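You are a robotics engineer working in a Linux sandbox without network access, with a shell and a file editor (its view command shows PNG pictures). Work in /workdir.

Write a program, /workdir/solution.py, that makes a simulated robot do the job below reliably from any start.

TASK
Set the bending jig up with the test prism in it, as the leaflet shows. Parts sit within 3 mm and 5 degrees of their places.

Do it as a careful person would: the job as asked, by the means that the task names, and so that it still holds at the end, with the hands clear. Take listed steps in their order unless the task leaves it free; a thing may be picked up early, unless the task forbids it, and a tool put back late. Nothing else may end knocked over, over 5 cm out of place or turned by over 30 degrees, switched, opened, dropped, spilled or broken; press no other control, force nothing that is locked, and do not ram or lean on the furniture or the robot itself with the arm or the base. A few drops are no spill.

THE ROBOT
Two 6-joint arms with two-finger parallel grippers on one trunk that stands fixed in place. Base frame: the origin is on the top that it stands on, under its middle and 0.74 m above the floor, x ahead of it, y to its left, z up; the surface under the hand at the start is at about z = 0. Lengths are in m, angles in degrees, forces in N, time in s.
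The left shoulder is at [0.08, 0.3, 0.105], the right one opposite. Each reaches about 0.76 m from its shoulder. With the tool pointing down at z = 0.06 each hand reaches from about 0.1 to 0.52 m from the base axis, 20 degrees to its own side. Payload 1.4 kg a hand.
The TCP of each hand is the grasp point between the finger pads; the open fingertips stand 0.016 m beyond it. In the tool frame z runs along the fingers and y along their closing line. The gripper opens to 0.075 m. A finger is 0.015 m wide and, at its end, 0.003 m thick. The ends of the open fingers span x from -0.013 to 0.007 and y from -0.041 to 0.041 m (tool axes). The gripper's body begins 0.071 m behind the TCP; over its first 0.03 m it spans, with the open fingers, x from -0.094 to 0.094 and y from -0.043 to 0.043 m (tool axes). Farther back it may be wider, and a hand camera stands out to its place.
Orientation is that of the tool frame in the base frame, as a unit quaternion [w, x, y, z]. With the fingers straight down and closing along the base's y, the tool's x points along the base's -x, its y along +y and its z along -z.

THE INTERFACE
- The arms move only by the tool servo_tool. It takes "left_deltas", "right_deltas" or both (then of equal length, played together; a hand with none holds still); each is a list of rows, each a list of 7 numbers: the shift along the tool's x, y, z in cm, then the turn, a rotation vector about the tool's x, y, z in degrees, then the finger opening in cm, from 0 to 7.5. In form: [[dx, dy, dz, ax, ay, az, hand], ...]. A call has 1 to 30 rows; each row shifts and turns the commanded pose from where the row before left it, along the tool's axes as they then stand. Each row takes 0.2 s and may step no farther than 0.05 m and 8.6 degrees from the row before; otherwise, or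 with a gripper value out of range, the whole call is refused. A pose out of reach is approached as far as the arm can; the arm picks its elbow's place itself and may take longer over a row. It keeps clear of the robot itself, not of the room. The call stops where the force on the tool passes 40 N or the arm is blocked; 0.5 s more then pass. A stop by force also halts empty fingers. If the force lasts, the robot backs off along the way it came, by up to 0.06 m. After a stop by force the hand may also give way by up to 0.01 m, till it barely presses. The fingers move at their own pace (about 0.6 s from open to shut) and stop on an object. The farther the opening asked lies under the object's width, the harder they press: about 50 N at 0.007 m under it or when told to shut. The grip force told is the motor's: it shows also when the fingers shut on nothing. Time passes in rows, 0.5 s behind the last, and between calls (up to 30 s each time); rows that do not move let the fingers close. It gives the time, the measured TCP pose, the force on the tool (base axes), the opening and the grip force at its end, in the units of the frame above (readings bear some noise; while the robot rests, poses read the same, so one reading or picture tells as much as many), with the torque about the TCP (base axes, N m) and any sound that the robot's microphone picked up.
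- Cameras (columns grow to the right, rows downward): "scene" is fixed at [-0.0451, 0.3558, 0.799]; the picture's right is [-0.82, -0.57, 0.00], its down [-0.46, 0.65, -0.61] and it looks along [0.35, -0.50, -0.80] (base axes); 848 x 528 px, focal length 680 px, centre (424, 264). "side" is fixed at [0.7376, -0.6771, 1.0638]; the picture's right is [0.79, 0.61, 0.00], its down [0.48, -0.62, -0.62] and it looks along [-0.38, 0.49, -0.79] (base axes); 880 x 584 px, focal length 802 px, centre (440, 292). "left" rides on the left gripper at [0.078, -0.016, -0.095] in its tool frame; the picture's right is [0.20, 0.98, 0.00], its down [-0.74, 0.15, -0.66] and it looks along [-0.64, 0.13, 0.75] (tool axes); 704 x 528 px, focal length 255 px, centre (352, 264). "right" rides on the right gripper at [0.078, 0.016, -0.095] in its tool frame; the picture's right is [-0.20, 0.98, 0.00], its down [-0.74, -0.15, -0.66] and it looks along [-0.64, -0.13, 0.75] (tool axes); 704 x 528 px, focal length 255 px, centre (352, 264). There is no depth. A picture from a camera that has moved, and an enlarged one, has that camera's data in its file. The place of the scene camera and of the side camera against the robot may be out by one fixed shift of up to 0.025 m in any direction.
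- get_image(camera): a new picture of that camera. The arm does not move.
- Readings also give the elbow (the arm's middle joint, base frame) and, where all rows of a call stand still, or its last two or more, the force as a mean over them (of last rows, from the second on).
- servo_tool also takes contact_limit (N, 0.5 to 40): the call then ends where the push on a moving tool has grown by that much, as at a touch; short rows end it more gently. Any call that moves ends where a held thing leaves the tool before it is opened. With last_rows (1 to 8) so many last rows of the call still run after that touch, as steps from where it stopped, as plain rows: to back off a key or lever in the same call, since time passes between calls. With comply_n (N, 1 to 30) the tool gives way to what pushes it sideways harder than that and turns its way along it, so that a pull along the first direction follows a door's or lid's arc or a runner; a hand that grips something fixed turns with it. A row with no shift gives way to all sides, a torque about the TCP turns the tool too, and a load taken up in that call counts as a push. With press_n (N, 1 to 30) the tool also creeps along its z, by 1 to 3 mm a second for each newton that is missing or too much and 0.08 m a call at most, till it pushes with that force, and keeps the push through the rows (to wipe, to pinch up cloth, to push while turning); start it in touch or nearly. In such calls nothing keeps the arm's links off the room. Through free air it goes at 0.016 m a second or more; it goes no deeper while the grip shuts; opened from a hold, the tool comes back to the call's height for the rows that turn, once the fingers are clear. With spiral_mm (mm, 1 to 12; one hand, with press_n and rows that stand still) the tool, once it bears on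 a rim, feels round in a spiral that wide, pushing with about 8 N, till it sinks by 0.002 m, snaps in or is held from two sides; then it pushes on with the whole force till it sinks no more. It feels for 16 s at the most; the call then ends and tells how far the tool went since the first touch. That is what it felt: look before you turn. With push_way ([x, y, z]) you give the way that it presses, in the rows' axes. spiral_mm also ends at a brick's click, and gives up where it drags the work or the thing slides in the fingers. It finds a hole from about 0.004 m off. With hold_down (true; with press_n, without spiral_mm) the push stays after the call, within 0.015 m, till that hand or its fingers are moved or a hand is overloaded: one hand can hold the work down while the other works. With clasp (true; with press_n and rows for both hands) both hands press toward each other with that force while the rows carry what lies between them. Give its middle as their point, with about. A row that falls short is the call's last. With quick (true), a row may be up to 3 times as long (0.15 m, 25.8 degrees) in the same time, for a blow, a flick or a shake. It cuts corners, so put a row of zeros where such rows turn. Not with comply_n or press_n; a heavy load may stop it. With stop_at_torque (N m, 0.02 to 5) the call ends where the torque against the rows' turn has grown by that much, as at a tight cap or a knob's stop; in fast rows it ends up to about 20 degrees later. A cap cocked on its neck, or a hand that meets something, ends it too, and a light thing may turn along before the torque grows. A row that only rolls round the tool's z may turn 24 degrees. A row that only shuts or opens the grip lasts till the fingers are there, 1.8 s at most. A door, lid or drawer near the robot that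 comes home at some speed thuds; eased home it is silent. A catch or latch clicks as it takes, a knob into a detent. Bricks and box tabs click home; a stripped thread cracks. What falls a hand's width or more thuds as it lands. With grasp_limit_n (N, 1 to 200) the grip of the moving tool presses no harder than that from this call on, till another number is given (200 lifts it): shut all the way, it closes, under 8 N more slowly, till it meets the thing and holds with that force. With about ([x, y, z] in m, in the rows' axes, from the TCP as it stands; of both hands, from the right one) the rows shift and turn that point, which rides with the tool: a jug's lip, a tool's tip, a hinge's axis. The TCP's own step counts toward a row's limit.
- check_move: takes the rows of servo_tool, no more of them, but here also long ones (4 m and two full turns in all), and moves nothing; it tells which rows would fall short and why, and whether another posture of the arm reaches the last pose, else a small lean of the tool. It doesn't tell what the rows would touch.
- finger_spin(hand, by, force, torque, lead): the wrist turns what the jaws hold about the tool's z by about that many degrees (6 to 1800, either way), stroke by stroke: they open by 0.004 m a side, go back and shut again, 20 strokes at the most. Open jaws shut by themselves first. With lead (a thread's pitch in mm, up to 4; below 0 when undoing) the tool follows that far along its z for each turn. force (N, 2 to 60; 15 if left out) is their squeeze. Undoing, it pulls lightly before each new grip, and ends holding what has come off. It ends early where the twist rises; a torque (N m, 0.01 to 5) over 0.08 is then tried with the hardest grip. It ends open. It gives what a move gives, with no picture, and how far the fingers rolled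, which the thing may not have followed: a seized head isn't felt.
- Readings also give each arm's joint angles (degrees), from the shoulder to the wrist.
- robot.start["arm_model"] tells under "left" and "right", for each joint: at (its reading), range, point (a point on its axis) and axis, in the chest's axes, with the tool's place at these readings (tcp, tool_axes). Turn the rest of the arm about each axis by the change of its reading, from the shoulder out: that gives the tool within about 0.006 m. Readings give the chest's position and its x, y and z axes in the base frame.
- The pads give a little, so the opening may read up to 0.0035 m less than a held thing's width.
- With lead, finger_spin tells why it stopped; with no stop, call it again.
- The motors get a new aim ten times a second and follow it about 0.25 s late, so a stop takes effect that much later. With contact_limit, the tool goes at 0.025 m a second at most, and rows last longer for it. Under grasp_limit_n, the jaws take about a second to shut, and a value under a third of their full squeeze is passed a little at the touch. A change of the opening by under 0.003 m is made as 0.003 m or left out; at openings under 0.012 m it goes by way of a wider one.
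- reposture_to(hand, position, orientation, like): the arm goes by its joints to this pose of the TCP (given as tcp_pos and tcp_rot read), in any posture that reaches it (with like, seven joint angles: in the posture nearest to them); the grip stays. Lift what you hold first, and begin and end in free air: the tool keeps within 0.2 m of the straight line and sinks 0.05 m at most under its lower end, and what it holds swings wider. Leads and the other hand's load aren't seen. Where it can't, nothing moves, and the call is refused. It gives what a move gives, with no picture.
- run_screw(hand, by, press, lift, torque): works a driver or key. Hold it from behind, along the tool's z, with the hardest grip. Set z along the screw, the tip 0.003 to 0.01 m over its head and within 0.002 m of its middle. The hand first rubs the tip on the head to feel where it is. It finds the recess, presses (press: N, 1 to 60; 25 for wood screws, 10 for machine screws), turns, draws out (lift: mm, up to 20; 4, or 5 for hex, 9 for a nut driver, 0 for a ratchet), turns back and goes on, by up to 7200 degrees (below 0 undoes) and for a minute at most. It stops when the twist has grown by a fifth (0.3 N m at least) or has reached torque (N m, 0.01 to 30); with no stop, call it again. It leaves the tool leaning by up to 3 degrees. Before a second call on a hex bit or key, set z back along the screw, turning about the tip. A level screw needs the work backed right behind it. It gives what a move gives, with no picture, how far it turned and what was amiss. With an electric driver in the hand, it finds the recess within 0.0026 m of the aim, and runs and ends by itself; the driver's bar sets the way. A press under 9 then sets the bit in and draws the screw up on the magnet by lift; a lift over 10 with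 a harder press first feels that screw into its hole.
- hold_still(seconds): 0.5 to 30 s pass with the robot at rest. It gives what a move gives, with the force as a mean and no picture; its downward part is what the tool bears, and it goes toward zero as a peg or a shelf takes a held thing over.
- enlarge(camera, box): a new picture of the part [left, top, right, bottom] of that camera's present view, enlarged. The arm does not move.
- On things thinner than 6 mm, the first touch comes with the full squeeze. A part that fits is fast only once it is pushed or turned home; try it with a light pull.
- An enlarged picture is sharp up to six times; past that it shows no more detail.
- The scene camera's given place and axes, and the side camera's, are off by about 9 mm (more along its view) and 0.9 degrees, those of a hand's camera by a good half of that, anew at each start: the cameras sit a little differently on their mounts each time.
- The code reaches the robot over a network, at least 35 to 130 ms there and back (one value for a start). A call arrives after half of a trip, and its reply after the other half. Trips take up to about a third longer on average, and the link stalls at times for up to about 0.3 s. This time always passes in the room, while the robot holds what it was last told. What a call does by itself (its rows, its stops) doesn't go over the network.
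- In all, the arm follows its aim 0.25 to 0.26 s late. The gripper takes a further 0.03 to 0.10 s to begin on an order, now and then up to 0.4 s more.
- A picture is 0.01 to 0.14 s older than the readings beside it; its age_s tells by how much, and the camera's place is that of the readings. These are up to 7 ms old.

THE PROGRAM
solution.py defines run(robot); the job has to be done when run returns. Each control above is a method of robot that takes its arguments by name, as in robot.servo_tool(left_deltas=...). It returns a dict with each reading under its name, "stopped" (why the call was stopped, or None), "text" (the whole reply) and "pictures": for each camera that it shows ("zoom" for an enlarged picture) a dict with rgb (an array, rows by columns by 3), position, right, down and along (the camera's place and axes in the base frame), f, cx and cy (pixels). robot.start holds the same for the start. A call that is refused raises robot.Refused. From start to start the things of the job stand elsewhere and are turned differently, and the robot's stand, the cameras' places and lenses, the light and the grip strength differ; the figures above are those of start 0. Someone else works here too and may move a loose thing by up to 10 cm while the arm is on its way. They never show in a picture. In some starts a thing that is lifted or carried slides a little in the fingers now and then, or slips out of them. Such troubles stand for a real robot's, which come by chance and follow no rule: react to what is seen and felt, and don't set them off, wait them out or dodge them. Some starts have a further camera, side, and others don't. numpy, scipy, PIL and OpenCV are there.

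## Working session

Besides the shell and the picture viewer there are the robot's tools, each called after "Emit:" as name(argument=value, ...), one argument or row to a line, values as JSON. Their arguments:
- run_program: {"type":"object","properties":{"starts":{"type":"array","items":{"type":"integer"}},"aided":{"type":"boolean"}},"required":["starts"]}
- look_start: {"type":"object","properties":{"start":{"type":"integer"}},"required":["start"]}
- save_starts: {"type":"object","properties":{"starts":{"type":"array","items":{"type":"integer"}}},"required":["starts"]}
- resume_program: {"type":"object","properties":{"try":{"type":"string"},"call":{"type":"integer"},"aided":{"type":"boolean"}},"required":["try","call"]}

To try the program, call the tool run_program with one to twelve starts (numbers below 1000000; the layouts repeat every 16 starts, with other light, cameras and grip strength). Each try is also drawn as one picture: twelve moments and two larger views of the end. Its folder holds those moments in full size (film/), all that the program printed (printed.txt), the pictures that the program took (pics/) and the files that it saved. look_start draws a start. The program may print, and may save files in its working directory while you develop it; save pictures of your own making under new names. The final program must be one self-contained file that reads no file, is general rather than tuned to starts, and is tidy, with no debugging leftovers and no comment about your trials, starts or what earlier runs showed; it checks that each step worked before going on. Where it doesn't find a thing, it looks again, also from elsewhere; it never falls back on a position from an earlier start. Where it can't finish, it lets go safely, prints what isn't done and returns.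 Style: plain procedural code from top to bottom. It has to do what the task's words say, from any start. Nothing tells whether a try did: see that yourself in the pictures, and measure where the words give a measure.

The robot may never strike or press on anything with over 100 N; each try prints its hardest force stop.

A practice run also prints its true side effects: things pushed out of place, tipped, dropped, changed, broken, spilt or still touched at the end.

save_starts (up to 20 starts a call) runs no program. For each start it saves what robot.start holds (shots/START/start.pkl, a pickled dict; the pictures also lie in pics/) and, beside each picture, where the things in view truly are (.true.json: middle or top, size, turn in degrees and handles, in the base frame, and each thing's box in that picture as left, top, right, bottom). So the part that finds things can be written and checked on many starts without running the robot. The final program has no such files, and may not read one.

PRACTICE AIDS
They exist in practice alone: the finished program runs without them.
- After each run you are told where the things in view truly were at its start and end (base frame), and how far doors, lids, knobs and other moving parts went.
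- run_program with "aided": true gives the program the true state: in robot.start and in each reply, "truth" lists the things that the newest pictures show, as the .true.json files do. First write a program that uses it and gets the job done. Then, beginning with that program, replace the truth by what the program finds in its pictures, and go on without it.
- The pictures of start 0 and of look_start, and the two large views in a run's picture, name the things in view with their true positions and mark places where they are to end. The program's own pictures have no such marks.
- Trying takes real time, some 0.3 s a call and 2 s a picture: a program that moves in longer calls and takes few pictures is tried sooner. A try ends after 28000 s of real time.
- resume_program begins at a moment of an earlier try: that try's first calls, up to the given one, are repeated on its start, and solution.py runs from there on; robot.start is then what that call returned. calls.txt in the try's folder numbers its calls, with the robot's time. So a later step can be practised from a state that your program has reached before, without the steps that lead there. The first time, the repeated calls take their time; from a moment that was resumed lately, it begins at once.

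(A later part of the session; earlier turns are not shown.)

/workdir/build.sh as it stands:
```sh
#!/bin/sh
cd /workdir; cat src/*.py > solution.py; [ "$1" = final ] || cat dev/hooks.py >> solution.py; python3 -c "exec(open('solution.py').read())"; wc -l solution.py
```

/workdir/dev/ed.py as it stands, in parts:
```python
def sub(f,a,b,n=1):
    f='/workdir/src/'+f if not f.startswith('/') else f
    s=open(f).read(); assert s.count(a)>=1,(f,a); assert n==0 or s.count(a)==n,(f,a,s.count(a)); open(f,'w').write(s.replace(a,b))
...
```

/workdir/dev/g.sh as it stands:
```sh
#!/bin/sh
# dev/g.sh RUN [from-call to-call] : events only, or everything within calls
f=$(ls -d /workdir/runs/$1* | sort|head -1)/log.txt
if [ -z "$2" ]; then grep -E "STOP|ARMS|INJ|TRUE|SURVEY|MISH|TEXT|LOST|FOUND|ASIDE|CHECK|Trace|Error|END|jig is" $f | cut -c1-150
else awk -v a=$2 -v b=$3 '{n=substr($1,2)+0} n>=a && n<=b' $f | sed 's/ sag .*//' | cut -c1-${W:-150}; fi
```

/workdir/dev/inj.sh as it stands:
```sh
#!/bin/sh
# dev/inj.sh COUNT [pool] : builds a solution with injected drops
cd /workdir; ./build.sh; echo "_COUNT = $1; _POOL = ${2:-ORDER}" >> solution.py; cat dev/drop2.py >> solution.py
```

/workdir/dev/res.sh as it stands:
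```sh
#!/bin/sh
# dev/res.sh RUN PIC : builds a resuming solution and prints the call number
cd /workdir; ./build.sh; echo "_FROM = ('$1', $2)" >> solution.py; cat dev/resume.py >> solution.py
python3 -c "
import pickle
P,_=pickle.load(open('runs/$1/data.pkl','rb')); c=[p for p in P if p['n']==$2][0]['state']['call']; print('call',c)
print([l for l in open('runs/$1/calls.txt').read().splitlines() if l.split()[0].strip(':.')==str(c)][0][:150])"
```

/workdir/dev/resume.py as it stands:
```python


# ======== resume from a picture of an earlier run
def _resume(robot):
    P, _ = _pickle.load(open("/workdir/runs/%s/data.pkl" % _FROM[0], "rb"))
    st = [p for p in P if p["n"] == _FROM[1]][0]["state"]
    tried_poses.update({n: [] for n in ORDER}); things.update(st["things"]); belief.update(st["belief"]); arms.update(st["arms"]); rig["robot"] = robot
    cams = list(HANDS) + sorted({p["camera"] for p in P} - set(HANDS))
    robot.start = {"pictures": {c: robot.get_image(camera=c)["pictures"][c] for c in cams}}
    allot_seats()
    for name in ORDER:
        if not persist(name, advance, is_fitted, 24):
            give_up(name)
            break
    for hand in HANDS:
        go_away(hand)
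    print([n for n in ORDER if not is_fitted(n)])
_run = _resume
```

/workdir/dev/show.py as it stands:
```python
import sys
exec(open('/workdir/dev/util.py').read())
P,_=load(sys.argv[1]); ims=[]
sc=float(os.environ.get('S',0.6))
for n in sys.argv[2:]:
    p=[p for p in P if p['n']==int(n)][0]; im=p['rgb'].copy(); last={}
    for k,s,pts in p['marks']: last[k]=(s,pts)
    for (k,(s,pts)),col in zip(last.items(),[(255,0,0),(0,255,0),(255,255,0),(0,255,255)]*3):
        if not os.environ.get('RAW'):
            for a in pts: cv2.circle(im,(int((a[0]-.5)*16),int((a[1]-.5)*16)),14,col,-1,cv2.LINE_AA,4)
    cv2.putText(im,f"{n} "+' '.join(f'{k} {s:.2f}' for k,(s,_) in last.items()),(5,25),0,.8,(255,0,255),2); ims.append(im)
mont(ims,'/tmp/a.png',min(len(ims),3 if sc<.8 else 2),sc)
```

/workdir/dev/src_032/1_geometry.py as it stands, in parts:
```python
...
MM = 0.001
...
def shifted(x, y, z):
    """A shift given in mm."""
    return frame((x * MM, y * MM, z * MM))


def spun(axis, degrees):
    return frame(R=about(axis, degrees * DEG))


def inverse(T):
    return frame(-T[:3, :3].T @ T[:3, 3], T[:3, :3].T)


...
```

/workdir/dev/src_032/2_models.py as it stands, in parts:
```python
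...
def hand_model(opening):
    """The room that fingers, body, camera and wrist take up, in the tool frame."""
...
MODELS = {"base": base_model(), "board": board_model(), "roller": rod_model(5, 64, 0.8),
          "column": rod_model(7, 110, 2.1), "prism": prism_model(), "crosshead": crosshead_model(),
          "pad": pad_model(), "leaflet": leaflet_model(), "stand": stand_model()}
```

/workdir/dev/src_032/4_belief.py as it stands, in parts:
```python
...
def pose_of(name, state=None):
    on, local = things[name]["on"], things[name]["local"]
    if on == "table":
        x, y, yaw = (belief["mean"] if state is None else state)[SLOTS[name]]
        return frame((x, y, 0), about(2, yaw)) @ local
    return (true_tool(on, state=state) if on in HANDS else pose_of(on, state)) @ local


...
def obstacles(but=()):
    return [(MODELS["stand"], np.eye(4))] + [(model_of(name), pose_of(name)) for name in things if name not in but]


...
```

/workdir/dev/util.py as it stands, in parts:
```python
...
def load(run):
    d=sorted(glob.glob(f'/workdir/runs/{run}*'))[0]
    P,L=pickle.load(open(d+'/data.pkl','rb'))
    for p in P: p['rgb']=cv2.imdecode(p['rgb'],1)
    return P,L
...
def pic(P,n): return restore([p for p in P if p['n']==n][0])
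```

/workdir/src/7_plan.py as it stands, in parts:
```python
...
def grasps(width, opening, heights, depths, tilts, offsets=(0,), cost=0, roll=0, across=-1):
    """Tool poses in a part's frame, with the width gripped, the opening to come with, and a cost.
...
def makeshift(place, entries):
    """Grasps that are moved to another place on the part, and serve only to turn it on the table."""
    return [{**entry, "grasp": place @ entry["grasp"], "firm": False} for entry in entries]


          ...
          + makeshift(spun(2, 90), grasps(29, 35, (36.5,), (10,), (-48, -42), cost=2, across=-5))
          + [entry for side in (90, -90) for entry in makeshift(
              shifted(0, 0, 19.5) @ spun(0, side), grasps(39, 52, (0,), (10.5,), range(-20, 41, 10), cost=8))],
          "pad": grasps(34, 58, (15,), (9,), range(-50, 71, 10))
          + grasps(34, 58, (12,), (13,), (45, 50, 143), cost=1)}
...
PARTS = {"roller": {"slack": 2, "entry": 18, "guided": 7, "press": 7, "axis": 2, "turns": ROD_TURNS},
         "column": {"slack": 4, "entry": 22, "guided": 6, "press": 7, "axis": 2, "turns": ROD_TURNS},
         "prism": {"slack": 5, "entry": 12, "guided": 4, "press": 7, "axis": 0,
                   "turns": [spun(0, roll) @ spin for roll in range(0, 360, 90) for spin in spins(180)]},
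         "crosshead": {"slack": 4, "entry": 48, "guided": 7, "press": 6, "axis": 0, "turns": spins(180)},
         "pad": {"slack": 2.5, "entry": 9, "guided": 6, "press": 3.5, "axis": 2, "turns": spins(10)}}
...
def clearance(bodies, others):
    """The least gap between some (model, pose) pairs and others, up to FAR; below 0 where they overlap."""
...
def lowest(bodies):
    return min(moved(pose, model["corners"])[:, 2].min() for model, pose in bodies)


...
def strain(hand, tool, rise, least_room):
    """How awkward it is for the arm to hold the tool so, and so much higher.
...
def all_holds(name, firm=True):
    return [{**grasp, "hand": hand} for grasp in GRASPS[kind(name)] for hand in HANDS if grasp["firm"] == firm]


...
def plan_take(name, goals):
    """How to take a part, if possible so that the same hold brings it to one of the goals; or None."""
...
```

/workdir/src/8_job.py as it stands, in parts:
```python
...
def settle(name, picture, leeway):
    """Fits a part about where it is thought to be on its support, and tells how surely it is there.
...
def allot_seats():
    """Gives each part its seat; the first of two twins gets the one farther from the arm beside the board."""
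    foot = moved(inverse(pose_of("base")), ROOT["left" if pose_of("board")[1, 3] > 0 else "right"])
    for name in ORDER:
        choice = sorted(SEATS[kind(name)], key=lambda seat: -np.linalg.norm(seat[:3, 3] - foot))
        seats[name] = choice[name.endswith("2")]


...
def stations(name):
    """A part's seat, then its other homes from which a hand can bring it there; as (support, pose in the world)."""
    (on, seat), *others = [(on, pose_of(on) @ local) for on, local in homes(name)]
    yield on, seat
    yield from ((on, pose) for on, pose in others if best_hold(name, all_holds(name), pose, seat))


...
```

Emit:
resume_program(
  try="033_start211",
  call=101,
)

```text
start 211: the program ran to its end; ended at 712 s after 199 calls; force stops 0; side effects: none; picture: runs/034_start211/film.png
truly, at the start (base frame, m): bending jig base middle [0.323, -0.036, 0.026], turned -68.0 degrees; support roller middle [0.426, -0.378, 0.021], turned -102.0 degrees; guide column middle [0.408, -0.292, 0.063], turned -102.0 degrees; support roller middle [0.415, -0.432, 0.021], turned -102.0 degrees; guide column middle [0.477, -0.307, 0.063], turned -102.0 degrees; test prism middle [0.284, 0.299, 0.02], turned 31.0 degrees; crosshead middle [0.472, 0.345, 0.019], turned 119.0 degrees; pressure pad middle [0.582, 0.196, 0.011], turned 105.0 degrees; jig parts board middle [0.43, -0.358, 0.016], turned -102.0 degrees; leaflet middle [0.649, -0.137, 0.133], turned -95.0 degrees
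truly, at the end (base frame, m): bending jig base middle [0.323, -0.036, 0.026], turned -68.0 degrees; support roller middle [0.303, 0.011, 0.035], turned 112.0 degrees; guide column middle [0.269, -0.058, 0.073], turned -58.0 degrees; support roller middle [0.343, -0.082, 0.035], turned -68.0 degrees; guide column middle [0.376, -0.014, 0.073], turned -58.0 degrees; test prism middle [0.324, -0.034, 0.06], turned -68.0 degrees; crosshead middle [0.322, -0.036, 0.099], turned 112.0 degrees; pressure pad middle [0.323, -0.036, 0.122], turned 58.0 degrees
[]
```

```bash
cd /workdir && dev/g.sh 034_start211 | grep -v CHECK; dev/res.sh 032_start218 69
```

```text
[126 540s] ASIDE crosshead [395. 135.   0.]
[199 712s] END real 395 cpu 69 MB 161
2047 solution.py
call 202
202 445.4 s enlarge
```

Emit:
resume_program(
  try="032_start218",
  call=202,
)

```text
start 218: the program ran to its end; ended at 607 s after 64 calls; force stops 0; side effects: none; picture: runs/035_start218/film.png
truly, at the start (base frame, m): bending jig base middle [0.398, -0.096, 0.026], turned 4.0 degrees; support roller middle [0.465, -0.376, 0.021], turned -65.0 degrees; guide column middle [0.399, -0.315, 0.063], turned -68.0 degrees; support roller middle [0.488, -0.426, 0.021], turned -65.0 degrees; guide column middle [0.463, -0.289, 0.063], turned -65.0 degrees; test prism middle [0.234, 0.153, 0.02], turned -141.0 degrees; crosshead middle [0.432, 0.108, 0.019], turned -88.0 degrees; pressure pad middle [0.569, 0.319, 0.011], turned 170.0 degrees; jig parts board middle [0.457, -0.358, 0.016], turned -65.0 degrees; leaflet middle [0.73, -0.08, 0.133], turned -90.0 degrees
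truly, at the end (base frame, m): bending jig base middle [0.398, -0.096, 0.026], turned 4.0 degrees; support roller middle [0.448, -0.091, 0.035], turned -175.0 degrees; guide column middle [0.403, -0.153, 0.073], turned -39.0 degrees; guide column middle [0.394, -0.037, 0.073], turned -26.0 degrees; test prism middle [0.399, -0.095, 0.06], turned -176.0 degrees; crosshead middle [0.399, -0.095, 0.099], turned 4.0 degrees; pressure pad middle [0.399, -0.095, 0.122], turned -71.0 degrees
Trying again, as the pad is the other way up.
[]
```

```bash
cd /workdir && dev/g.sh 035_start218; dev/g.sh 032_start219 | sed -n 3,40p | cut -c1-110
```

```text
[6 451s] MISHAP the pad is the other way up
[20 480s] ASIDE pad [486. 137.  19.]
[34 534s] LOST pad [490. 146.  18.]
[36 534s] FOUND pad table [485. 135.  17.] z [0.44 0.9  0.  ] # 9
[61 591s] CHECK xh [0.4 1.4 0.5] [0.6 0.9 0.2]
[61 591s] CHECK pad [0.3 0.4 0.4] 1.9
[64 607s] END real 398 cpu 52 MB 188
[54 136s] CHECK roller 1 [ 0.8  0.3 -0.1] 0.3
[76 178s] CHECK roller 2 [-0.6  0.3  0.1] 0.3
[99 236s] CHECK prism [ 0.4  0.4 -0.7] 0.5
[121 287s] CHECK column 1 [-0.5  0.7  0. ] 0.2
[142 326s] CHECK column 2 [-0.  -0.4 -0. ] 0.1
[155 368s] TEXT heard: thud
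[156 370s] INJECT crosshead [301. 125. 172.]
[157 371s] MISHAP injected drop of crosshead
[157 371s] LOST crosshead [303. 126. 191.]
[187 532s] FOUND crosshead base [303. 201.  33.] z [ 0.58  0.66 -0.48] # 69
[187 532s] LOST crosshead [314. 213.  24.]
[187 532s] MISHAP no hand can take the crosshead where it seems to lie
[191 532s] FOUND crosshead base [303. 201.  34.] z [ 0.58  0.66 -0.48] # 73
[191 532s] LOST crosshead [314. 213.  25.]
[191 532s] MISHAP no hand can take the crosshead where it seems to lie
[253 985s] MISHAP the crosshead can't be found
[284 1148s] FOUND crosshead base [303. 200.  33.] z [ 0.58  0.66 -0.48] # 112
[284 1148s] LOST crosshead [314. 213.  24.]
[284 1148s] MISHAP no hand can take the crosshead where it seems to lie
[288 1148s] FOUND crosshead base [303. 200.  34.] z [ 0.58  0.66 -0.48] # 116
[288 1148s] LOST crosshead [314. 213.  24.]
[288 1148s] MISHAP no hand can take the crosshead where it seems to lie
[347 1606s] MISHAP the crosshead can't be found
[376 1768s] FOUND crosshead base [303. 200.  34.] z [ 0.58  0.66 -0.48] # 150
[376 1768s] LOST crosshead [315. 213.  24.]
[376 1768s] MISHAP no hand can take the crosshead where it seems to lie
[380 1768s] FOUND crosshead base [303. 200.  34.] z [ 0.58  0.66 -0.48] # 154
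[380 1768s] LOST crosshead [315. 213.  25.]
[380 1768s] MISHAP no hand can take the crosshead where it seems to lie
[441 2238s] MISHAP the crosshead can't be found
[472 2409s] FOUND crosshead base [303. 200.  33.] z [ 0.58  0.66 -0.48] # 192
[472 2409s] LOST crosshead [314. 213.  24.]
[472 2409s] MISHAP no hand can take the crosshead where it seems to lie
[476 2409s] FOUND crosshead base [303. 200.  33.] z [ 0.58  0.66 -0.48] # 196
[476 2409s] LOST crosshead [314. 213.  24.]
[476 2409s] MISHAP no hand can take the crosshead where it seems to lie
[537 2877s] MISHAP the crosshead can't be found
[558 2988s] FOUND crosshead base [302. 199.  33.] z [ 0.58  0.66 -0.48] # 229
```

```bash
cd /workdir && S=0.6 python3 dev/show.py 032_start219 68 69 72; cat > /tmp/t.py <<'EOF'
exec(open('/workdir/dev/util.py').read())
P,_=load('032_start219'); p=pic(P,69); allot_seats(); n='crosshead'
pose=pose_of(n); print(pose, inverse(pose_of('base'))@pose)
for h in all_holds(n,False)+all_holds(n):
  for like in PARTS[n]['turns']:
    T=pose@like@h['grasp']
    if T[2,2]<-0.3 and h['hand']=='left':
        b=[(hand_model(h['opening']),T)]
        print(h['width'],round(T[2,2],2),round(strain(h['hand'],T,0.06,0.02),2),round(lowest(b)/MM,1),round(clearance(b,obstacles([n]))/MM,1))
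EOF
python3 /tmp/t.py
```

```text
[[-0.73  0.23  0.64  0.3 ]
 [ 0.68  0.18  0.71  0.2 ]
 [ 0.05  0.96 -0.29  0.03]
 [ 0.    0.    0.    1.  ]] [[-0.97 -0.02 -0.24 -0.06]
 [-0.24  0.29  0.93  0.09]
 [ 0.05  0.96 -0.29  0.03]
 [ 0.    0.    0.    1.  ]]
29 -0.52 inf -20.4 0.6
29 -0.43 inf -35.2 9.1
39 -0.88 inf 6.5 5.4
39 -0.93 inf 6.6 5.6
39 -0.96 0.57 7.0 5.5
39 -0.95 0.23 5.8 4.4
39 -0.92 0.38 4.7 3.7
39 -0.85 0.65 3.8 2.5
39 -0.76 1.03 3.2 2.2
39 -0.92 inf 6.5 5.5
39 -0.95 inf 6.8 5.5
39 -0.96 inf 6.3 5.3
39 -0.93 inf 5.2 4.7
39 -0.88 inf 4.2 4.1
39 -0.8 inf 3.4 3.4
39 -0.7 inf 3.0 2.7
```

View /tmp/a.png

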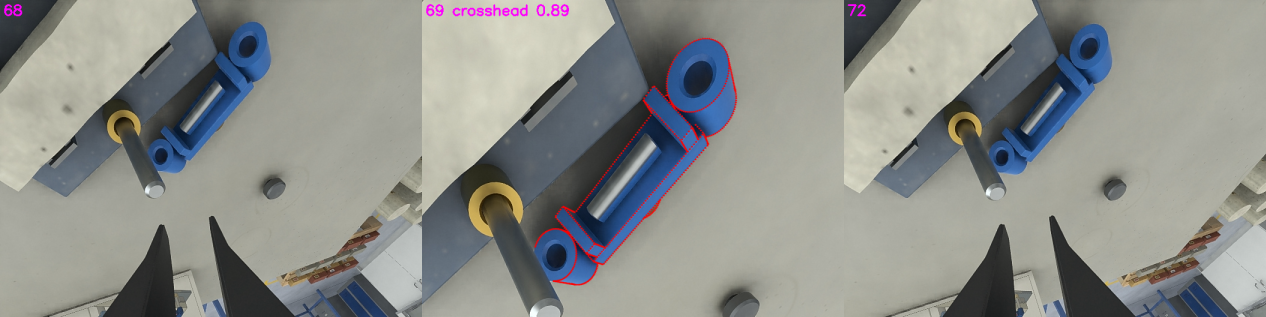

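```bash
cd /workdir && cat > /tmp/t.py <<'EOF'
exec(open('/workdir/dev/util.py').read())
P,_=load('032_start219'); p=pic(P,69); allot_seats(); n='crosshead'
print(settle(n,p,0.4))
pose=pose_of(n); print(pose, inverse(pose_of('base'))@pose, lowest([(MODELS[n],pose)]))
for roll in (0,10,20,30):
 for depth in (10.5,13):
  for h in makeshift(shifted(0, 0, 19.5) @ spun(0, 90+roll), grasps(39, 52, (0,), (depth,), range(-20, 41, 10), cost=8))+makeshift(shifted(0, 0, 19.5) @ spun(0, -90-roll), grasps(39, 52, (0,), (depth,), range(-20, 41, 10), cost=8)):
   for like in PARTS[n]['turns']:
    T=pose@like@h['grasp']
    if T[2,2]<-0.3 and strain('left',T,0.06,0.02)<3:
        b=[(hand_model(h['opening']),T)]
        print(roll,depth,round(T[2,2],2),round(strain('left',T,0.06,0.02),2),round(lowest(b)/MM,1),round(clearance(b,obstacles([n]))/MM,1),round(clearance(b,[(MODELS[n],pose)])/MM,1))
EOF
python3 /tmp/t.py
```

```text
0.517060249605455
[[-0.73  0.25  0.64  0.3 ]
 [ 0.68  0.2   0.71  0.2 ]
 [ 0.05  0.95 -0.31  0.03]
 [ 0.    0.    0.    1.  ]] [[-0.97 -0.03 -0.24 -0.06]
 [-0.24  0.31  0.92  0.09]
 [ 0.05  0.95 -0.31  0.03]
 [ 0.    0.    0.    1.  ]] 0.0009789137681478245
0 10.5 -0.95 0.85 8.5 8.1 6.5
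0 10.5 -0.94 0.27 7.3 7.2 6.5
0 10.5 -0.91 0.41 6.2 6.2 6.5
0 10.5 -0.85 0.68 5.4 5.0 6.5
0 10.5 -0.76 1.06 4.7 5.2 6.5
0 13 -0.95 0.97 10.8 10.5 6.5
0 13 -0.94 0.27 9.7 9.5 6.5
0 13 -0.91 0.41 8.5 8.4 6.5
0 13 -0.85 0.68 7.5 7.4 6.5
0 13 -0.76 1.06 6.6 5.6 6.5
10 10.5 -0.99 0.08 13.2 3.9 4.5
10 10.5 -0.98 0.1 11.9 2.7 4.4
10 10.5 -0.95 0.25 10.8 2.5 4.2
10 10.5 -0.88 0.53 9.9 2.5 4.0
10 10.5 -0.79 0.93 9.2 2.3 3.9
10 13 -0.99 0.1 15.6 6.2 4.2
10 13 -0.98 0.1 14.4 5.1 4.1
10 13 -0.95 0.25 13.2 3.9 4.2
10 13 -0.88 0.53 12.1 2.8 4.0
10 13 -0.79 0.93 11.2 2.6 4.3
20 10.5 -0.97 0.63 16.0 2.7 2.8
20 10.5 -1.0 0.02 16.3 2.9 2.8
20 10.5 -0.99 0.05 15.1 2.1 2.8
20 10.5 -0.95 0.21 14.0 2.3 2.4
20 10.5 -0.89 0.49 13.0 2.4 2.8
20 10.5 -0.8 0.89 12.4 2.7 2.8
20 13 -0.97 0.74 18.4 2.9 2.8
20 13 -1.0 0.02 18.8 2.9 2.8
20 13 -0.99 0.05 17.6 3.0 2.8
20 13 -0.95 0.21 16.3 3.2 2.8
20 13 -0.89 0.49 15.3 2.1 2.8
20 13 -0.8 0.89 14.4 2.3 2.8
30 10.5 -0.95 0.28 11.1 -11.3 1.9
30 10.5 -0.98 0.1 11.5 -10.9 1.9
30 10.5 -0.97 0.13 10.3 -10.2 1.9
30 10.5 -0.94 0.28 9.1 -8.6 1.9
30 10.5 -0.87 0.56 8.2 -3.9 1.9
30 10.5 -0.78 0.96 7.6 0.3 1.9
30 13 -0.95 0.33 13.5 -11.2 1.9
30 13 -0.98 0.1 13.9 -10.7 1.9
30 13 -0.97 0.13 12.7 -9.9 1.9
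30 13 -0.94 0.28 11.5 -8.3 1.9
30 13 -0.87 0.56 10.4 -3.6 1.9
30 13 -0.78 0.96 9.5 1.2 1.9
```

```bash
cd /workdir && sed -i 's/^print(settle(n,p,0.4))/print(settle(n,p,1),settle(n,p,1),settle(n,p,0.4))/; s/for roll in (0,10,20,30)/for roll in (0,10,20)/' /tmp/t.py && python3 /tmp/t.py
```

```text
0.8828224854892412 0.8834353021609351 0.8833818641920347
[[-0.73  0.36  0.58  0.3 ]
 [ 0.68  0.33  0.65  0.2 ]
 [ 0.04  0.87 -0.48  0.03]
 [ 0.    0.    0.    1.  ]] [[-0.97 -0.08 -0.23 -0.06]
 [-0.23  0.48  0.85  0.1 ]
 [ 0.04  0.87 -0.48  0.03]
 [ 0.    0.    0.    1.  ]] 0.0019676675112668546
0 10.5 -0.87 0.91 4.6 13.7 6.5
0 10.5 -0.84 0.73 3.6 11.0 6.5
0 10.5 -0.78 0.98 2.8 11.2 6.5
0 10.5 -0.7 1.34 2.2 9.6 6.5
0 13 -0.87 1.0 6.8 15.5 6.5
0 13 -0.84 0.73 5.7 13.1 6.5
0 13 -0.78 0.98 4.8 13.3 6.5
0 13 -0.7 1.34 4.0 10.9 6.5
10 10.5 -0.94 1.0 9.9 10.2 4.5
10 10.5 -0.94 0.29 8.8 9.0 4.4
10 10.5 -0.9 0.44 7.7 8.3 4.2
10 10.5 -0.84 0.7 6.8 6.8 4.0
10 10.5 -0.75 1.09 6.2 6.6 3.9
10 13 -0.94 1.13 12.3 12.6 4.2
10 13 -0.94 0.29 11.1 11.5 4.1
10 13 -0.9 0.44 9.9 9.7 4.2
10 13 -0.84 0.7 8.9 9.2 4.0
10 13 -0.75 1.09 8.1 6.9 4.3
20 10.5 -0.99 0.11 14.6 5.8 2.8
20 10.5 -0.98 0.11 13.3 4.8 2.8
20 10.5 -0.94 0.26 12.2 3.7 2.4
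20 10.5 -0.88 0.54 11.3 2.5 2.8
20 10.5 -0.78 0.94 10.7 2.7 2.8
20 13 -0.99 0.14 17.1 8.1 2.8
20 13 -0.98 0.11 15.8 6.8 2.8
20 13 -0.94 0.26 14.6 5.9 2.8
20 13 -0.88 0.54 13.5 4.7 2.8
20 13 -0.78 0.94 12.6 3.6 2.8
```

```bash
cd /workdir && cat > /tmp/e.py <<'EOF'
exec(open('/workdir/dev/ed.py').read())
sub("7_plan.py", '''          + [entry for side in (90, -90) for entry in makeshift(
              shifted(0, 0, 19.5) @ spun(0, side), grasps(39, 52, (0,), (10.5,), range(-20, 41, 10), cost=8))],
''', '''          + [entry for side in (90, -90, 108, -108) for entry in makeshift(
              shifted(0, 0, 19.5) @ spun(0, side), grasps(39, 52, (0,), (10.5,), range(-20, 41, 10), cost=abs(side) / 11))],
''')
EOF
python3 /tmp/e.py; cat > /tmp/t.py <<'EOF'
exec(open('/workdir/dev/util.py').read())
P,_=load('032_start219'); p=pic(P,69); allot_seats(); n='crosshead'
print(settle(n,p,1),settle(n,p,1),settle(n,p,0.4))
r=plan_take(n,(pose for _,pose in stations(n))); print(r and (r['cost'],r['hand'],(r['take']@r['grasp'])))
EOF
python3 /tmp/t.py; dev/res.sh 032_start219 68
```

```text
0.8828224854892412 0.8834353021609351 0.8833818641920347
(np.float64(10.211599119481182), 'left', array([[-0.75,  0.66, -0.03,  0.31],
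       [ 0.65,  0.72, -0.23,  0.22],
       [-0.13, -0.19, -0.97,  0.03],
       [ 0.  ,  0.  ,  0.  ,  1.  ]]))
2047 solution.py
call 186
186 534.7 s enlarge
```

Emit:
resume_program(
  try="032_start219",
  call=186,
)

```text
start 219: the program ran to its end; ended at 1038 s after 149 calls; force stops 0; side effects: none; picture: runs/036_start219/film.png
truly, at the start (base frame, m): bending jig base middle [0.256, 0.097, 0.026], turned 124.0 degrees; support roller middle [0.333, -0.238, 0.021], turned -114.0 degrees; guide column middle [0.334, -0.15, 0.063], turned -114.0 degrees; support roller middle [0.31, -0.288, 0.021], turned -114.0 degrees; guide column middle [0.398, -0.179, 0.063], turned -114.0 degrees; test prism middle [0.317, 0.41, 0.02], turned 109.0 degrees; crosshead middle [0.498, 0.473, 0.019], turned -136.0 degrees; pressure pad middle [0.451, 0.351, 0.011], turned 108.0 degrees; jig parts board middle [0.341, -0.219, 0.016], turned -114.0 degrees; leaflet middle [0.724, 0.005, 0.133], turned -91.0 degrees
truly, at the end (base frame, m): bending jig base middle [0.256, 0.097, 0.026], turned 123.0 degrees; support roller middle [0.229, 0.138, 0.035], turned -56.0 degrees; guide column middle [0.208, 0.066, 0.073], turned -76.0 degrees; guide column middle [0.304, 0.13, 0.073], turned -66.0 degrees; test prism middle [0.257, 0.097, 0.06], turned -57.0 degrees; crosshead middle [0.256, 0.098, 0.099], turned 123.0 degrees; pressure pad middle [0.256, 0.099, 0.122], turned 56.0 degrees
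[]
```

```bash
cd /workdir && dev/g.sh 036_start219; cp -r src dev/src_036; dev/inj.sh 2
```

```text
[50 781s] FOUND crosshead base [302. 200.  33.] z [ 0.58  0.65 -0.49] # 17
[52 804s] CHECK crosshead [-61.9  94.3 -49. ] 76.4
[55 809s] CHECK crosshead [-61.9  94.3 -48.8] 76.5
[58 814s] ASIDE crosshead [260. 270.  16.]
[81 865s] ASIDE crosshead [485.  45.   0.]
[121 967s] CHECK crosshead [-1.2  0.3 -0.2] 0.2
[147 1026s] CHECK xh [-0.8  1.3 -0.4] [-0.8  0.8 -0.7]
[147 1026s] CHECK pad [ 0.6 -0.3  0.3] 0.1
[149 1038s] END real 678 cpu 159 MB 300
2047 solution.py
```

Emit:
run_program(
  starts=[220,221,222,223,224,225,226,227,228,229],
)

```text
start 220: the program ran to its end; ended at 983 s after 326 calls; force stops 0; side effects: none; picture: runs/037_start220/film.png
truly, at the start (base frame, m): bending jig base middle [0.277, -0.011, 0.026], turned 178.0 degrees; support roller middle [0.485, -0.192, 0.021], turned -87.0 degrees; guide column middle [0.447, -0.114, 0.063], turned -87.0 degrees; support roller middle [0.488, -0.247, 0.021], turned -87.0 degrees; guide column middle [0.517, -0.111, 0.063], turned -87.0 degrees; test prism middle [0.207, 0.24, 0.02], turned 141.0 degrees; crosshead middle [0.416, 0.203, 0.019], turned -25.0 degrees; pressure pad middle [0.219, 0.132, 0.011], turned 162.0 degrees; jig parts board middle [0.485, -0.172, 0.016], turned -87.0 degrees; leaflet middle [0.698, 0.061, 0.133], turned -83.0 degrees
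truly, at the end (base frame, m): bending jig base middle [0.277, -0.011, 0.026], turned 178.0 degrees; support roller middle [0.327, -0.012, 0.035], turned -2.0 degrees; guide column middle [0.276, -0.069, 0.073], turned -72.0 degrees; support roller middle [0.226, -0.008, 0.035], turned -2.0 degrees; guide column middle [0.279, 0.047, 0.073], turned -121.0 degrees; test prism middle [0.277, -0.011, 0.06], turned 178.0 degrees; crosshead middle [0.278, -0.011, 0.099], turned 178.0 degrees; pressure pad middle [0.278, -0.011, 0.122], turned 151.0 degrees
Trying again, as injected drop of prism.
Trying again, as injected drop of column 1.
Trying again, as the column 1 is not where it should be.
Trying again, as the column 1 is not where it should be.
Trying again, as the column 1 is not where it should be.
Trying again, as the column 1 can't be found.
Trying again, as the column 1 is not where it should be.
The jig is set up.

start 221: the program ran to its end; ended at 540 s after 204 calls; force stops 0; side effects: none; picture: runs/037_start221/film.png
truly, at the start (base frame, m): bending jig base middle [0.215, 0.036, 0.026], turned -19.0 degrees; support roller middle [0.265, -0.259, 0.021], turned -105.0 degrees; guide column middle [0.252, -0.173, 0.063], turned -105.0 degrees; support roller middle [0.251, -0.312, 0.021], turned -105.0 degrees; guide column middle [0.32, -0.191, 0.063], turned -105.0 degrees; test prism middle [0.426, 0.283, 0.02], turned -179.0 degrees; crosshead middle [0.386, 0.051, 0.019], turned 167.0 degrees; pressure pad middle [0.462, 0.095, 0.011], turned 167.0 degrees; jig parts board middle [0.27, -0.24, 0.016], turned -105.0 degrees; leaflet middle [0.662, 0.115, 0.133], turned -79.0 degrees
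truly, at the end (base frame, m): bending jig base middle [0.215, 0.036, 0.026], turned -19.0 degrees; support roller middle [0.263, 0.02, 0.035], turned -20.0 degrees; guide column middle [0.196, -0.019, 0.073], turned -81.0 degrees; support roller middle [0.167, 0.052, 0.035], turned -19.0 degrees; guide column middle [0.234, 0.09, 0.073], turned -59.0 degrees; test prism middle [0.214, 0.036, 0.06], turned 160.0 degrees; crosshead middle [0.215, 0.036, 0.099], turned 161.0 degrees; pressure pad middle [0.215, 0.036, 0.122], turned 134.0 degrees; jig parts board middle [0.27, -0.24, 0.016], turned -105.0 degrees
Trying again, as injected drop of prism.
Trying again, as injected drop of column 2.
The jig is set up.

start 222: the program ran to its end; ended at 711 s after 304 calls; force stops 0; side effects: none; picture: runs/037_start222/film.png
truly, at the start (base frame, m): bending jig base middle [0.357, 0.037, 0.026], turned -130.0 degrees; support roller middle [0.35, -0.299, 0.021], turned -75.0 degrees; guide column middle [0.296, -0.231, 0.063], turned -75.0 degrees; support roller middle [0.364, -0.352, 0.021], turned -75.0 degrees; guide column middle [0.364, -0.213, 0.063], turned -75.0 degrees; test prism middle [0.349, 0.329, 0.02], turned 109.0 degrees; crosshead middle [0.536, 0.075, 0.019], turned -179.0 degrees; pressure pad middle [0.555, 0.282, 0.011], turned 122.0 degrees; jig parts board middle [0.345, -0.28, 0.016], turned -75.0 degrees; leaflet middle [0.711, 0.083, 0.133], turned -86.0 degrees
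truly, at the end (base frame, m): bending jig base middle [0.357, 0.037, 0.026], turned -130.0 degrees; support roller middle [0.39, 0.076, 0.035], turned -130.0 degrees; guide column middle [0.313, 0.075, 0.073], turned -40.0 degrees; support roller middle [0.325, -0.002, 0.035], turned -130.0 degrees; guide column middle [0.401, -0.001, 0.073], turned -50.0 degrees; test prism middle [0.357, 0.036, 0.06], turned 50.0 degrees; crosshead middle [0.358, 0.037, 0.099], turned -130.0 degrees; pressure pad middle [0.358, 0.036, 0.122], turned 58.0 degrees
Trying again, as injected drop of prism.
Trying again, as the crosshead is not where it should be.
Trying again, as injected drop of crosshead.
Trying again, as the left arm was stopped: stopped in row 9 (left hand): the held thing left the tool; the commanded pose is now the measured one.
Trying again, as the left arm was stopped: stopped in row 5 (left hand): the held thing left the tool; the commanded pose is now the measured one.
The jig is set up.

start 223: the program ran to its end; ended at 477 s after 198 calls; force stops 0; side effects: none; picture: runs/037_start223/film.png
truly, at the start (base frame, m): bending jig base middle [0.252, 0.073, 0.026], turned 136.0 degrees; support roller middle [0.319, -0.216, 0.021], turned -105.0 degrees; guide column middle [0.306, -0.13, 0.063], turned -105.0 degrees; support roller middle [0.306, -0.269, 0.021], turned -105.0 degrees; guide column middle [0.373, -0.147, 0.063], turned -105.0 degrees; test prism middle [0.436, 0.133, 0.02], turned 101.0 degrees; crosshead middle [0.448, 0.294, 0.019], turned -113.0 degrees; pressure pad middle [0.363, 0.468, 0.011], turned -11.0 degrees; jig parts board middle [0.324, -0.196, 0.016], turned -105.0 degrees; leaflet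 middle [0.695, 0.182, 0.133], turned -81.0 degrees
truly, at the end (base frame, m): bending jig base middle [0.252, 0.073, 0.026], turned 136.0 degrees; support roller middle [0.216, 0.108, 0.035], turned -44.0 degrees; guide column middle [0.212, 0.031, 0.073], turned -74.0 degrees; support roller middle [0.288, 0.039, 0.035], turned -44.0 degrees; guide column middle [0.292, 0.115, 0.073], turned -64.0 degrees; test prism middle [0.252, 0.074, 0.06], turned 136.0 degrees; crosshead middle [0.252, 0.073, 0.099], turned 136.0 degrees; pressure pad middle [0.253, 0.073, 0.122], turned -95.0 degrees
The jig is set up.

start 224: the program ran to its end; ended at 479 s after 210 calls; force stops 0; side effects: none; picture: runs/037_start224/film.png
truly, at the start (base frame, m): bending jig base middle [0.227, -0.064, 0.026], turned 105.0 degrees; support roller middle [0.241, -0.365, 0.021], turned -124.0 degrees; guide column middle [0.257, -0.279, 0.063], turned -124.0 degrees; support roller middle [0.21, -0.41, 0.021], turned -124.0 degrees; guide column middle [0.315, -0.318, 0.063], turned -124.0 degrees; test prism middle [0.389, 0.035, 0.02], turned 74.0 degrees; crosshead middle [0.493, 0.097, 0.019], turned 174.0 degrees; pressure pad middle [0.205, 0.231, 0.011], turned 174.0 degrees; jig parts board middle [0.252, -0.348, 0.016], turned -124.0 degrees; leaflet middle [0.676, -0.071, 0.133], turned -91.0 degrees
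truly, at the end (base frame, m): bending jig base middle [0.227, -0.064, 0.026], turned 105.0 degrees; support roller middle [0.215, -0.016, 0.035], turned -75.0 degrees; guide column middle [0.171, -0.079, 0.073], turned -74.0 degrees; support roller middle [0.24, -0.112, 0.035], turned -75.0 degrees; guide column middle [0.283, -0.049, 0.073], turned -86.0 degrees; test prism middle [0.226, -0.065, 0.06], turned 105.0 degrees; crosshead middle [0.227, -0.063, 0.099], turned 105.0 degrees; pressure pad middle [0.228, -0.064, 0.122], turned 114.0 degrees; jig parts board middle [0.252, -0.348, 0.016], turned -124.0 degrees
Trying again, as injected drop of column 1.
Trying again, as injected drop of column 2.
The jig is set up.

start 225: the program ran to its end; ended at 543 s after 235 calls; force stops 0; side effects: none; picture: runs/037_start225/film.png
truly, at the start (base frame, m): bending jig base middle [0.342, -0.003, 0.026], turned 30.0 degrees; support roller middle [0.425, -0.31, 0.021], turned -114.0 degrees; guide column middle [0.426, -0.223, 0.063], turned -114.0 degrees; support roller middle [0.403, -0.361, 0.021], turned -114.0 degrees; guide column middle [0.49, -0.251, 0.063], turned -114.0 degrees; test prism middle [0.356, 0.369, 0.02], turned 127.0 degrees; crosshead middle [0.503, 0.256, 0.019], turned 177.0 degrees; pressure pad middle [0.15, 0.08, 0.011], turned 132.0 degrees; jig parts board middle [0.434, -0.292, 0.016], turned -114.0 degrees; leaflet middle [0.694, -0.032, 0.133], turned -88.0 degrees
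truly, at the end (base frame, m): bending jig base middle [0.342, -0.003, 0.026], turned 30.0 degrees; support roller middle [0.385, 0.023, 0.035], turned 30.0 degrees; guide column middle [0.371, -0.053, 0.073], turned -91.0 degrees; support roller middle [0.299, -0.027, 0.035], turned 30.0 degrees; guide column middle [0.314, 0.047, 0.073], turned -61.0 degrees; test prism middle [0.342, -0.003, 0.06], turned 29.0 degrees; crosshead middle [0.343, -0.003, 0.099], turned -150.0 degrees; pressure pad middle [0.343, -0.002, 0.122], turned 126.0 degrees
Trying again, as injected drop of roller 2.
Trying again, as injected drop of crosshead.
The jig is set up.

start 226: the program ran to its end; ended at 623 s after 266 calls; force stops 0; side effects: none; picture: runs/037_start226/film.png
truly, at the start (base frame, m): bending jig base middle [0.345, 0.016, 0.026], turned -21.0 degrees; support roller middle [0.49, -0.319, 0.021], turned -92.0 degrees; guide column middle [0.458, -0.238, 0.063], turned -92.0 degrees; support roller middle [0.488, -0.374, 0.021], turned -92.0 degrees; guide column middle [0.528, -0.241, 0.063], turned -92.0 degrees; test prism middle [0.342, 0.309, 0.02], turned 0.0 degrees; crosshead middle [0.4, 0.207, 0.019], turned 101.0 degrees; pressure pad middle [0.531, 0.28, 0.011], turned 21.0 degrees; jig parts board middle [0.491, -0.299, 0.016], turned -92.0 degrees; leaflet middle [0.7, -0.005, 0.133], turned -89.0 degrees
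truly, at the end (base frame, m): bending jig base middle [0.345, 0.016, 0.026], turned -21.0 degrees; support roller middle [0.391, -0.001, 0.035], turned -21.0 degrees; guide column middle [0.324, -0.038, 0.073], turned 95.0 degrees; support roller middle [0.299, 0.034, 0.035], turned -21.0 degrees; guide column middle [0.366, 0.07, 0.073], turned -51.0 degrees; test prism middle [0.345, 0.016, 0.06], turned -21.0 degrees; crosshead middle [0.345, 0.016, 0.099], turned -21.0 degrees; pressure pad middle [0.346, 0.016, 0.122], turned -26.0 degrees
Trying again, as injected drop of prism.
Trying again, as injected drop of column 2.
Trying again, as the column 2 is not where it should be.
Trying again, as the left arm was stopped: stopped in row 8 (left hand): the held thing left the tool; the commanded pose is now the measured one.
The jig is set up.

start 227: the program ran to its end; ended at 1273 s after 393 calls; force stops 0; side effects: none; picture: runs/037_start227/film.png
truly, at the start (base frame, m): bending jig base middle [0.323, -0.036, 0.026], turned -68.0 degrees; support roller middle [0.426, -0.378, 0.021], turned -102.0 degrees; guide column middle [0.408, -0.292, 0.063], turned -102.0 degrees; support roller middle [0.415, -0.432, 0.021], turned -102.0 degrees; guide column middle [0.477, -0.307, 0.063], turned -102.0 degrees; test prism middle [0.284, 0.299, 0.02], turned 31.0 degrees; crosshead middle [0.472, 0.345, 0.019], turned 119.0 degrees; pressure pad middle [0.582, 0.196, 0.011], turned 105.0 degrees; jig parts board middle [0.43, -0.358, 0.016], turned -102.0 degrees; leaflet middle [0.649, -0.137, 0.133], turned -95.0 degrees
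truly, at the end (base frame, m): bending jig base middle [0.323, -0.036, 0.026], turned -68.0 degrees; support roller middle [0.305, 0.011, 0.035], turned -68.0 degrees; guide column middle [0.269, -0.058, 0.073], turned -57.0 degrees; support roller middle [0.342, -0.082, 0.035], turned -68.0 degrees; guide column middle [0.377, -0.014, 0.073], turned 42.0 degrees; test prism middle [0.323, -0.035, 0.06], turned -68.0 degrees; crosshead middle [0.323, -0.035, 0.099], turned 112.0 degrees; pressure pad middle [0.471, 0.042, 0.017], turned -86.0 degrees
Trying again, as injected drop of column 1.
Trying again, as the column 1 has slid in the fingers.
Trying again, as the base was not seen where it had been.
Trying again, as injected drop of pad.
Trying again, as no hand can take the pad where it seems to lie.
Trying again, as no hand can take the pad where it seems to lie.
Trying again, as no hand can take the pad where it seems to lie.
Trying again, as no hand can take the pad where it seems to lie.
Trying again, as no hand can take the pad where it seems to lie.
Trying again, as no hand can take the pad where it seems to lie.
Trying again, as no hand can take the pad where it seems to lie.
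Trying again, as no hand can take the pad where it seems to lie.
Trying again, as no hand can take the pad where it seems to lie.
Trying again, as no hand can take the pad where it seems to lie.
Trying again, as no hand can take the pad where it seems to lie.
Trying again, as no hand can take the pad where it seems to lie.
Trying again, as no hand can take the pad where it seems to lie.
Trying again, as no hand can take the pad where it seems to lie.
Not fitted: pad.

start 228: the program ran to its end; ended at 807 s after 325 calls; force stops 0; side effects: none; picture: runs/037_start228/film.png
truly, at the start (base frame, m): bending jig base middle [0.49, 0.105, 0.026], turned -92.0 degrees; support roller middle [0.345, -0.3, 0.021], turned -80.0 degrees; guide column middle [0.297, -0.227, 0.063], turned -80.0 degrees; support roller middle [0.354, -0.354, 0.021], turned -80.0 degrees; guide column middle [0.366, -0.215, 0.063], turned -80.0 degrees; test prism middle [0.335, 0.127, 0.02], turned -103.0 degrees; crosshead middle [0.311, -0.048, 0.019], turned 159.0 degrees; pressure pad middle [0.299, 0.281, 0.011], turned 63.0 degrees; jig parts board middle [0.342, -0.28, 0.016], turned -80.0 degrees; leaflet middle [0.731, 0.001, 0.133], turned -88.0 degrees
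truly, at the end (base frame, m): bending jig base middle [0.49, 0.105, 0.026], turned -92.0 degrees; support roller middle [0.492, 0.155, 0.035], turned -92.0 degrees; guide column middle [0.432, 0.107, 0.073], turned -52.0 degrees; support roller middle [0.489, 0.056, 0.035], turned -92.0 degrees; guide column middle [0.548, 0.104, 0.073], turned -32.0 degrees; test prism middle [0.491, 0.105, 0.06], turned -92.0 degrees; crosshead middle [0.49, 0.106, 0.099], turned -92.0 degrees; pressure pad middle [0.49, 0.106, 0.122], turned 134.0 degrees
Trying again, as injected drop of prism.
Trying again, as the fingers don't get to the column 1.
Trying again, as injected drop of pad.
The jig is set up.

start 229: the program ran to its end; ended at 721 s after 285 calls; force stops 0; side effects: none; picture: runs/037_start229/film.png
truly, at the start (base frame, m): bending jig base middle [0.245, -0.071, 0.026], turned 178.0 degrees; support roller middle [0.29, -0.402, 0.021], turned -76.0 degrees; guide column middle [0.237, -0.333, 0.063], turned -76.0 degrees; support roller middle [0.304, -0.456, 0.021], turned -76.0 degrees; guide column middle [0.305, -0.316, 0.063], turned -77.0 degrees; test prism middle [0.151, 0.121, 0.02], turned 117.0 degrees; crosshead middle [0.358, 0.154, 0.019], turned -115.0 degrees; pressure pad middle [0.435, 0.252, 0.011], turned 75.0 degrees; jig parts board middle [0.286, -0.383, 0.016], turned -76.0 degrees; leaflet middle [0.582, -0.169, 0.133], turned -78.0 degrees
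truly, at the end (base frame, m): bending jig base middle [0.245, -0.071, 0.026], turned 178.0 degrees; guide column middle [0.243, -0.129, 0.073], turned -22.0 degrees; guide column middle [0.248, -0.013, 0.073], turned -15.0 degrees; test prism middle [0.245, -0.07, 0.06], turned -2.0 degrees; crosshead middle [0.246, -0.072, 0.099], turned 178.0 degrees; pressure pad middle [0.246, -0.072, 0.122], turned -121.0 degrees; jig parts board middle [0.286, -0.383, 0.016], turned -76.0 degrees
Trying again, as injected drop of roller 1.
Trying again, as injected drop of pad.
Trying again, as the pad is not where it should be.
The jig is set up.
```

```bash
cd /workdir; dev/g.sh 037_start227 | sed -n 3,32p | cut -c1-110; echo; dev/g.sh 037_start220 | sed -n 5,32p | cut -c1-110; echo; dev/g.sh 037_start222 | sed -n 9,42p | cut -c1-110
```

```text
[64 147s] CHECK roller 1 [-0.4  0.6  0.3] 0.6
[89 196s] CHECK roller 2 [-0.2  0.2  0.2] 0.2
[115 254s] CHECK prism [-0.7  0.4 -0.8] 0.2
[128 292s] INJECT column 1 [378. -20. 134.]
[129 293s] MISHAP injected drop of column 1
[129 293s] LOST column 1 [378. -20. 134.]
[147 369s] FOUND column 1 table [ 413. -102.    7.] z [ 0.3  -0.95  0.  ] # 60
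[170 429s] MISHAP the column 1 has slid in the fingers
[185 460s] MISHAP the base was not seen where it had been
[201 487s] CHECK column 1 [-1.1  0.8 -0.4] 0.6
[221 528s] CHECK column 2 [ 0.1 -0.7  0.1] 0.4
[233 558s] ASIDE crosshead [395. 135.   0.]
[281 659s] CHECK crosshead [-1.   0.2 -0.4] 0.0
[299 706s] TEXT heard: thud
[300 707s] INJECT pad [323. -38. 208.]
[301 709s] MISHAP injected drop of pad
[301 709s] LOST pad [322. -38. 219.]
[304 710s] FOUND pad table [448.  38.  17.] z [1.   0.08 0.  ] # 102
[304 710s] LOST pad [459.  39.  17.]
[304 710s] MISHAP no hand can take the pad where it seems to lie
[307 716s] FOUND pad table [457.  40.  17.] z [1.   0.09 0.  ] # 104
[307 716s] LOST pad [468.  41.  17.]
[307 716s] MISHAP no hand can take the pad where it seems to lie
[325 801s] FOUND pad base [455.  39.  21.] z [1.   0.04 0.07] # 112
[325 801s] LOST pad [466.  39.  22.]
[325 801s] MISHAP no hand can take the pad where it seems to lie
[327 801s] FOUND pad base [453.  41.  21.] z [1.   0.03 0.07] # 114
[327 801s] LOST pad [464.  41.  22.]
[327 801s] MISHAP no hand can take the pad where it seems to lie
[352 987s] FOUND pad base [459.  43.  19.] z [1.   0.04 0.01] # 123

[91 227s] ASIDE prism [305. 180.  20.]
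[93 234s] INJECT prism [287. 196.  94.]
[94 235s] MISHAP injected drop of prism
[94 235s] LOST prism [287. 196.  94.]
[96 237s] FOUND prism table [259. 214.  20.] z [0. 0. 1.] # 36
[120 284s] CHECK prism [ 0.9 -0.4 -0.5] 0.2
[133 326s] INJECT column 1 [284.  55. 113.]
[134 328s] MISHAP injected drop of column 1
[134 328s] LOST column 1 [284.  55. 113.]
[137 329s] FOUND column 1 table [288. 123.   7.] z [-0.46 -0.89  0.  ] # 48
[142 352s] LOST column 1 [288. 123.   7.]
[142 352s] MISHAP the column 1 is not where it should be
[148 366s] FOUND column 1 table [285. 125.   7.] z [-0.45 -0.89  0.  ] # 53
[151 379s] LOST column 1 [285. 125.   7.]
[151 379s] MISHAP the column 1 is not where it should be
[155 390s] FOUND column 1 board [ 425. -204.   14.] z [ 0.05 -1.   -0.01] # 56
[160 426s] LOST column 1 [ 425. -204.   14.]
[160 426s] MISHAP the column 1 is not where it should be
[207 674s] MISHAP the column 1 can't be found
[214 708s] FOUND column 1 table [291. 123.   7.] z [-0.42 -0.91  0.  ] # 81
[217 722s] LOST column 1 [291. 123.   7.]
[217 722s] MISHAP the column 1 is not where it should be
[219 722s] FOUND column 1 table [291. 119.   7.] z [-0.45 -0.89  0.  ] # 84
[245 777s] CHECK column 1 [-1.   0.5  0.5] 0.7
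[270 832s] CHECK column 2 [-0.3  0.2 -0. ] 0.2
[301 909s] CHECK crosshead [0.9 0.7 0.4] 0.2
[324 971s] CHECK xh [ 1.1 -0.1  0. ] [ 0.9 -0.1 -0.6]
[324 971s] CHECK pad [0.1 0.2 0.6] 0.2

[111 267s] CHECK prism [-1.3 -0.6 -0.7] 0.3
[135 321s] CHECK column 1 [0.2 0.2 0.2] 0.7
[155 358s] CHECK column 2 [-0.2  0.1 -0. ] 0.1
[161 385s] LOST crosshead [537.  75.  20.]
[161 385s] MISHAP the crosshead is not where it should be
[163 385s] FOUND crosshead table [511. 160.   0.] z [0. 0. 1.] # 54
[173 410s] TEXT heard: thud
[174 410s] INJECT crosshead [404.  61. 172.]
[175 412s] MISHAP injected drop of crosshead
[175 412s] LOST crosshead [403.  61. 191.]
[178 413s] FOUND crosshead table [457. 139.   0.] z [0. 0. 1.] # 59
[187 431s] ASIDE crosshead [485. 135.   0.]
[210 476s] STOPPED stopped in row 9 (left hand): the held thing left the tool; the commanded pose is now the m
[210 476s] MISHAP the left arm was stopped: stopped in row 9 (left hand): the held thing left the tool; the co
[210 476s] LOST crosshead [417.  64. 169.]
[213 477s] FOUND crosshead table [473. 122.   0.] z [0. 0. 1.] # 69
[237 528s] CHECK crosshead [-0.1 -0.1 -0. ] 0.3
[248 551s] STOPPED stopped in row 5 (left hand): the held thing left the tool; the commanded pose is now the m
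[248 551s] MISHAP the left arm was stopped: stopped in row 5 (left hand): the held thing left the tool; the co
[248 551s] LOST pad [554. 284.  76.]
[251 553s] FOUND pad table [526. 356.  22.] z [-0. -0. -1.] # 81
[261 576s] ASIDE pad [530. 268.  19.]
[275 633s] LOST pad [523. 257.  18.]
[281 656s] FOUND pad table [522. 270.  17.] z [-0.02 -1.    0.  ] # 90
[302 699s] CHECK xh [-0.6 -0.5  0.5] [-0.3  0.1 -0.2]
[302 699s] CHECK pad [ 0.5 -0.2  0.7] 0.4
[304 711s] END real 769 cpu 156 MB 238
```

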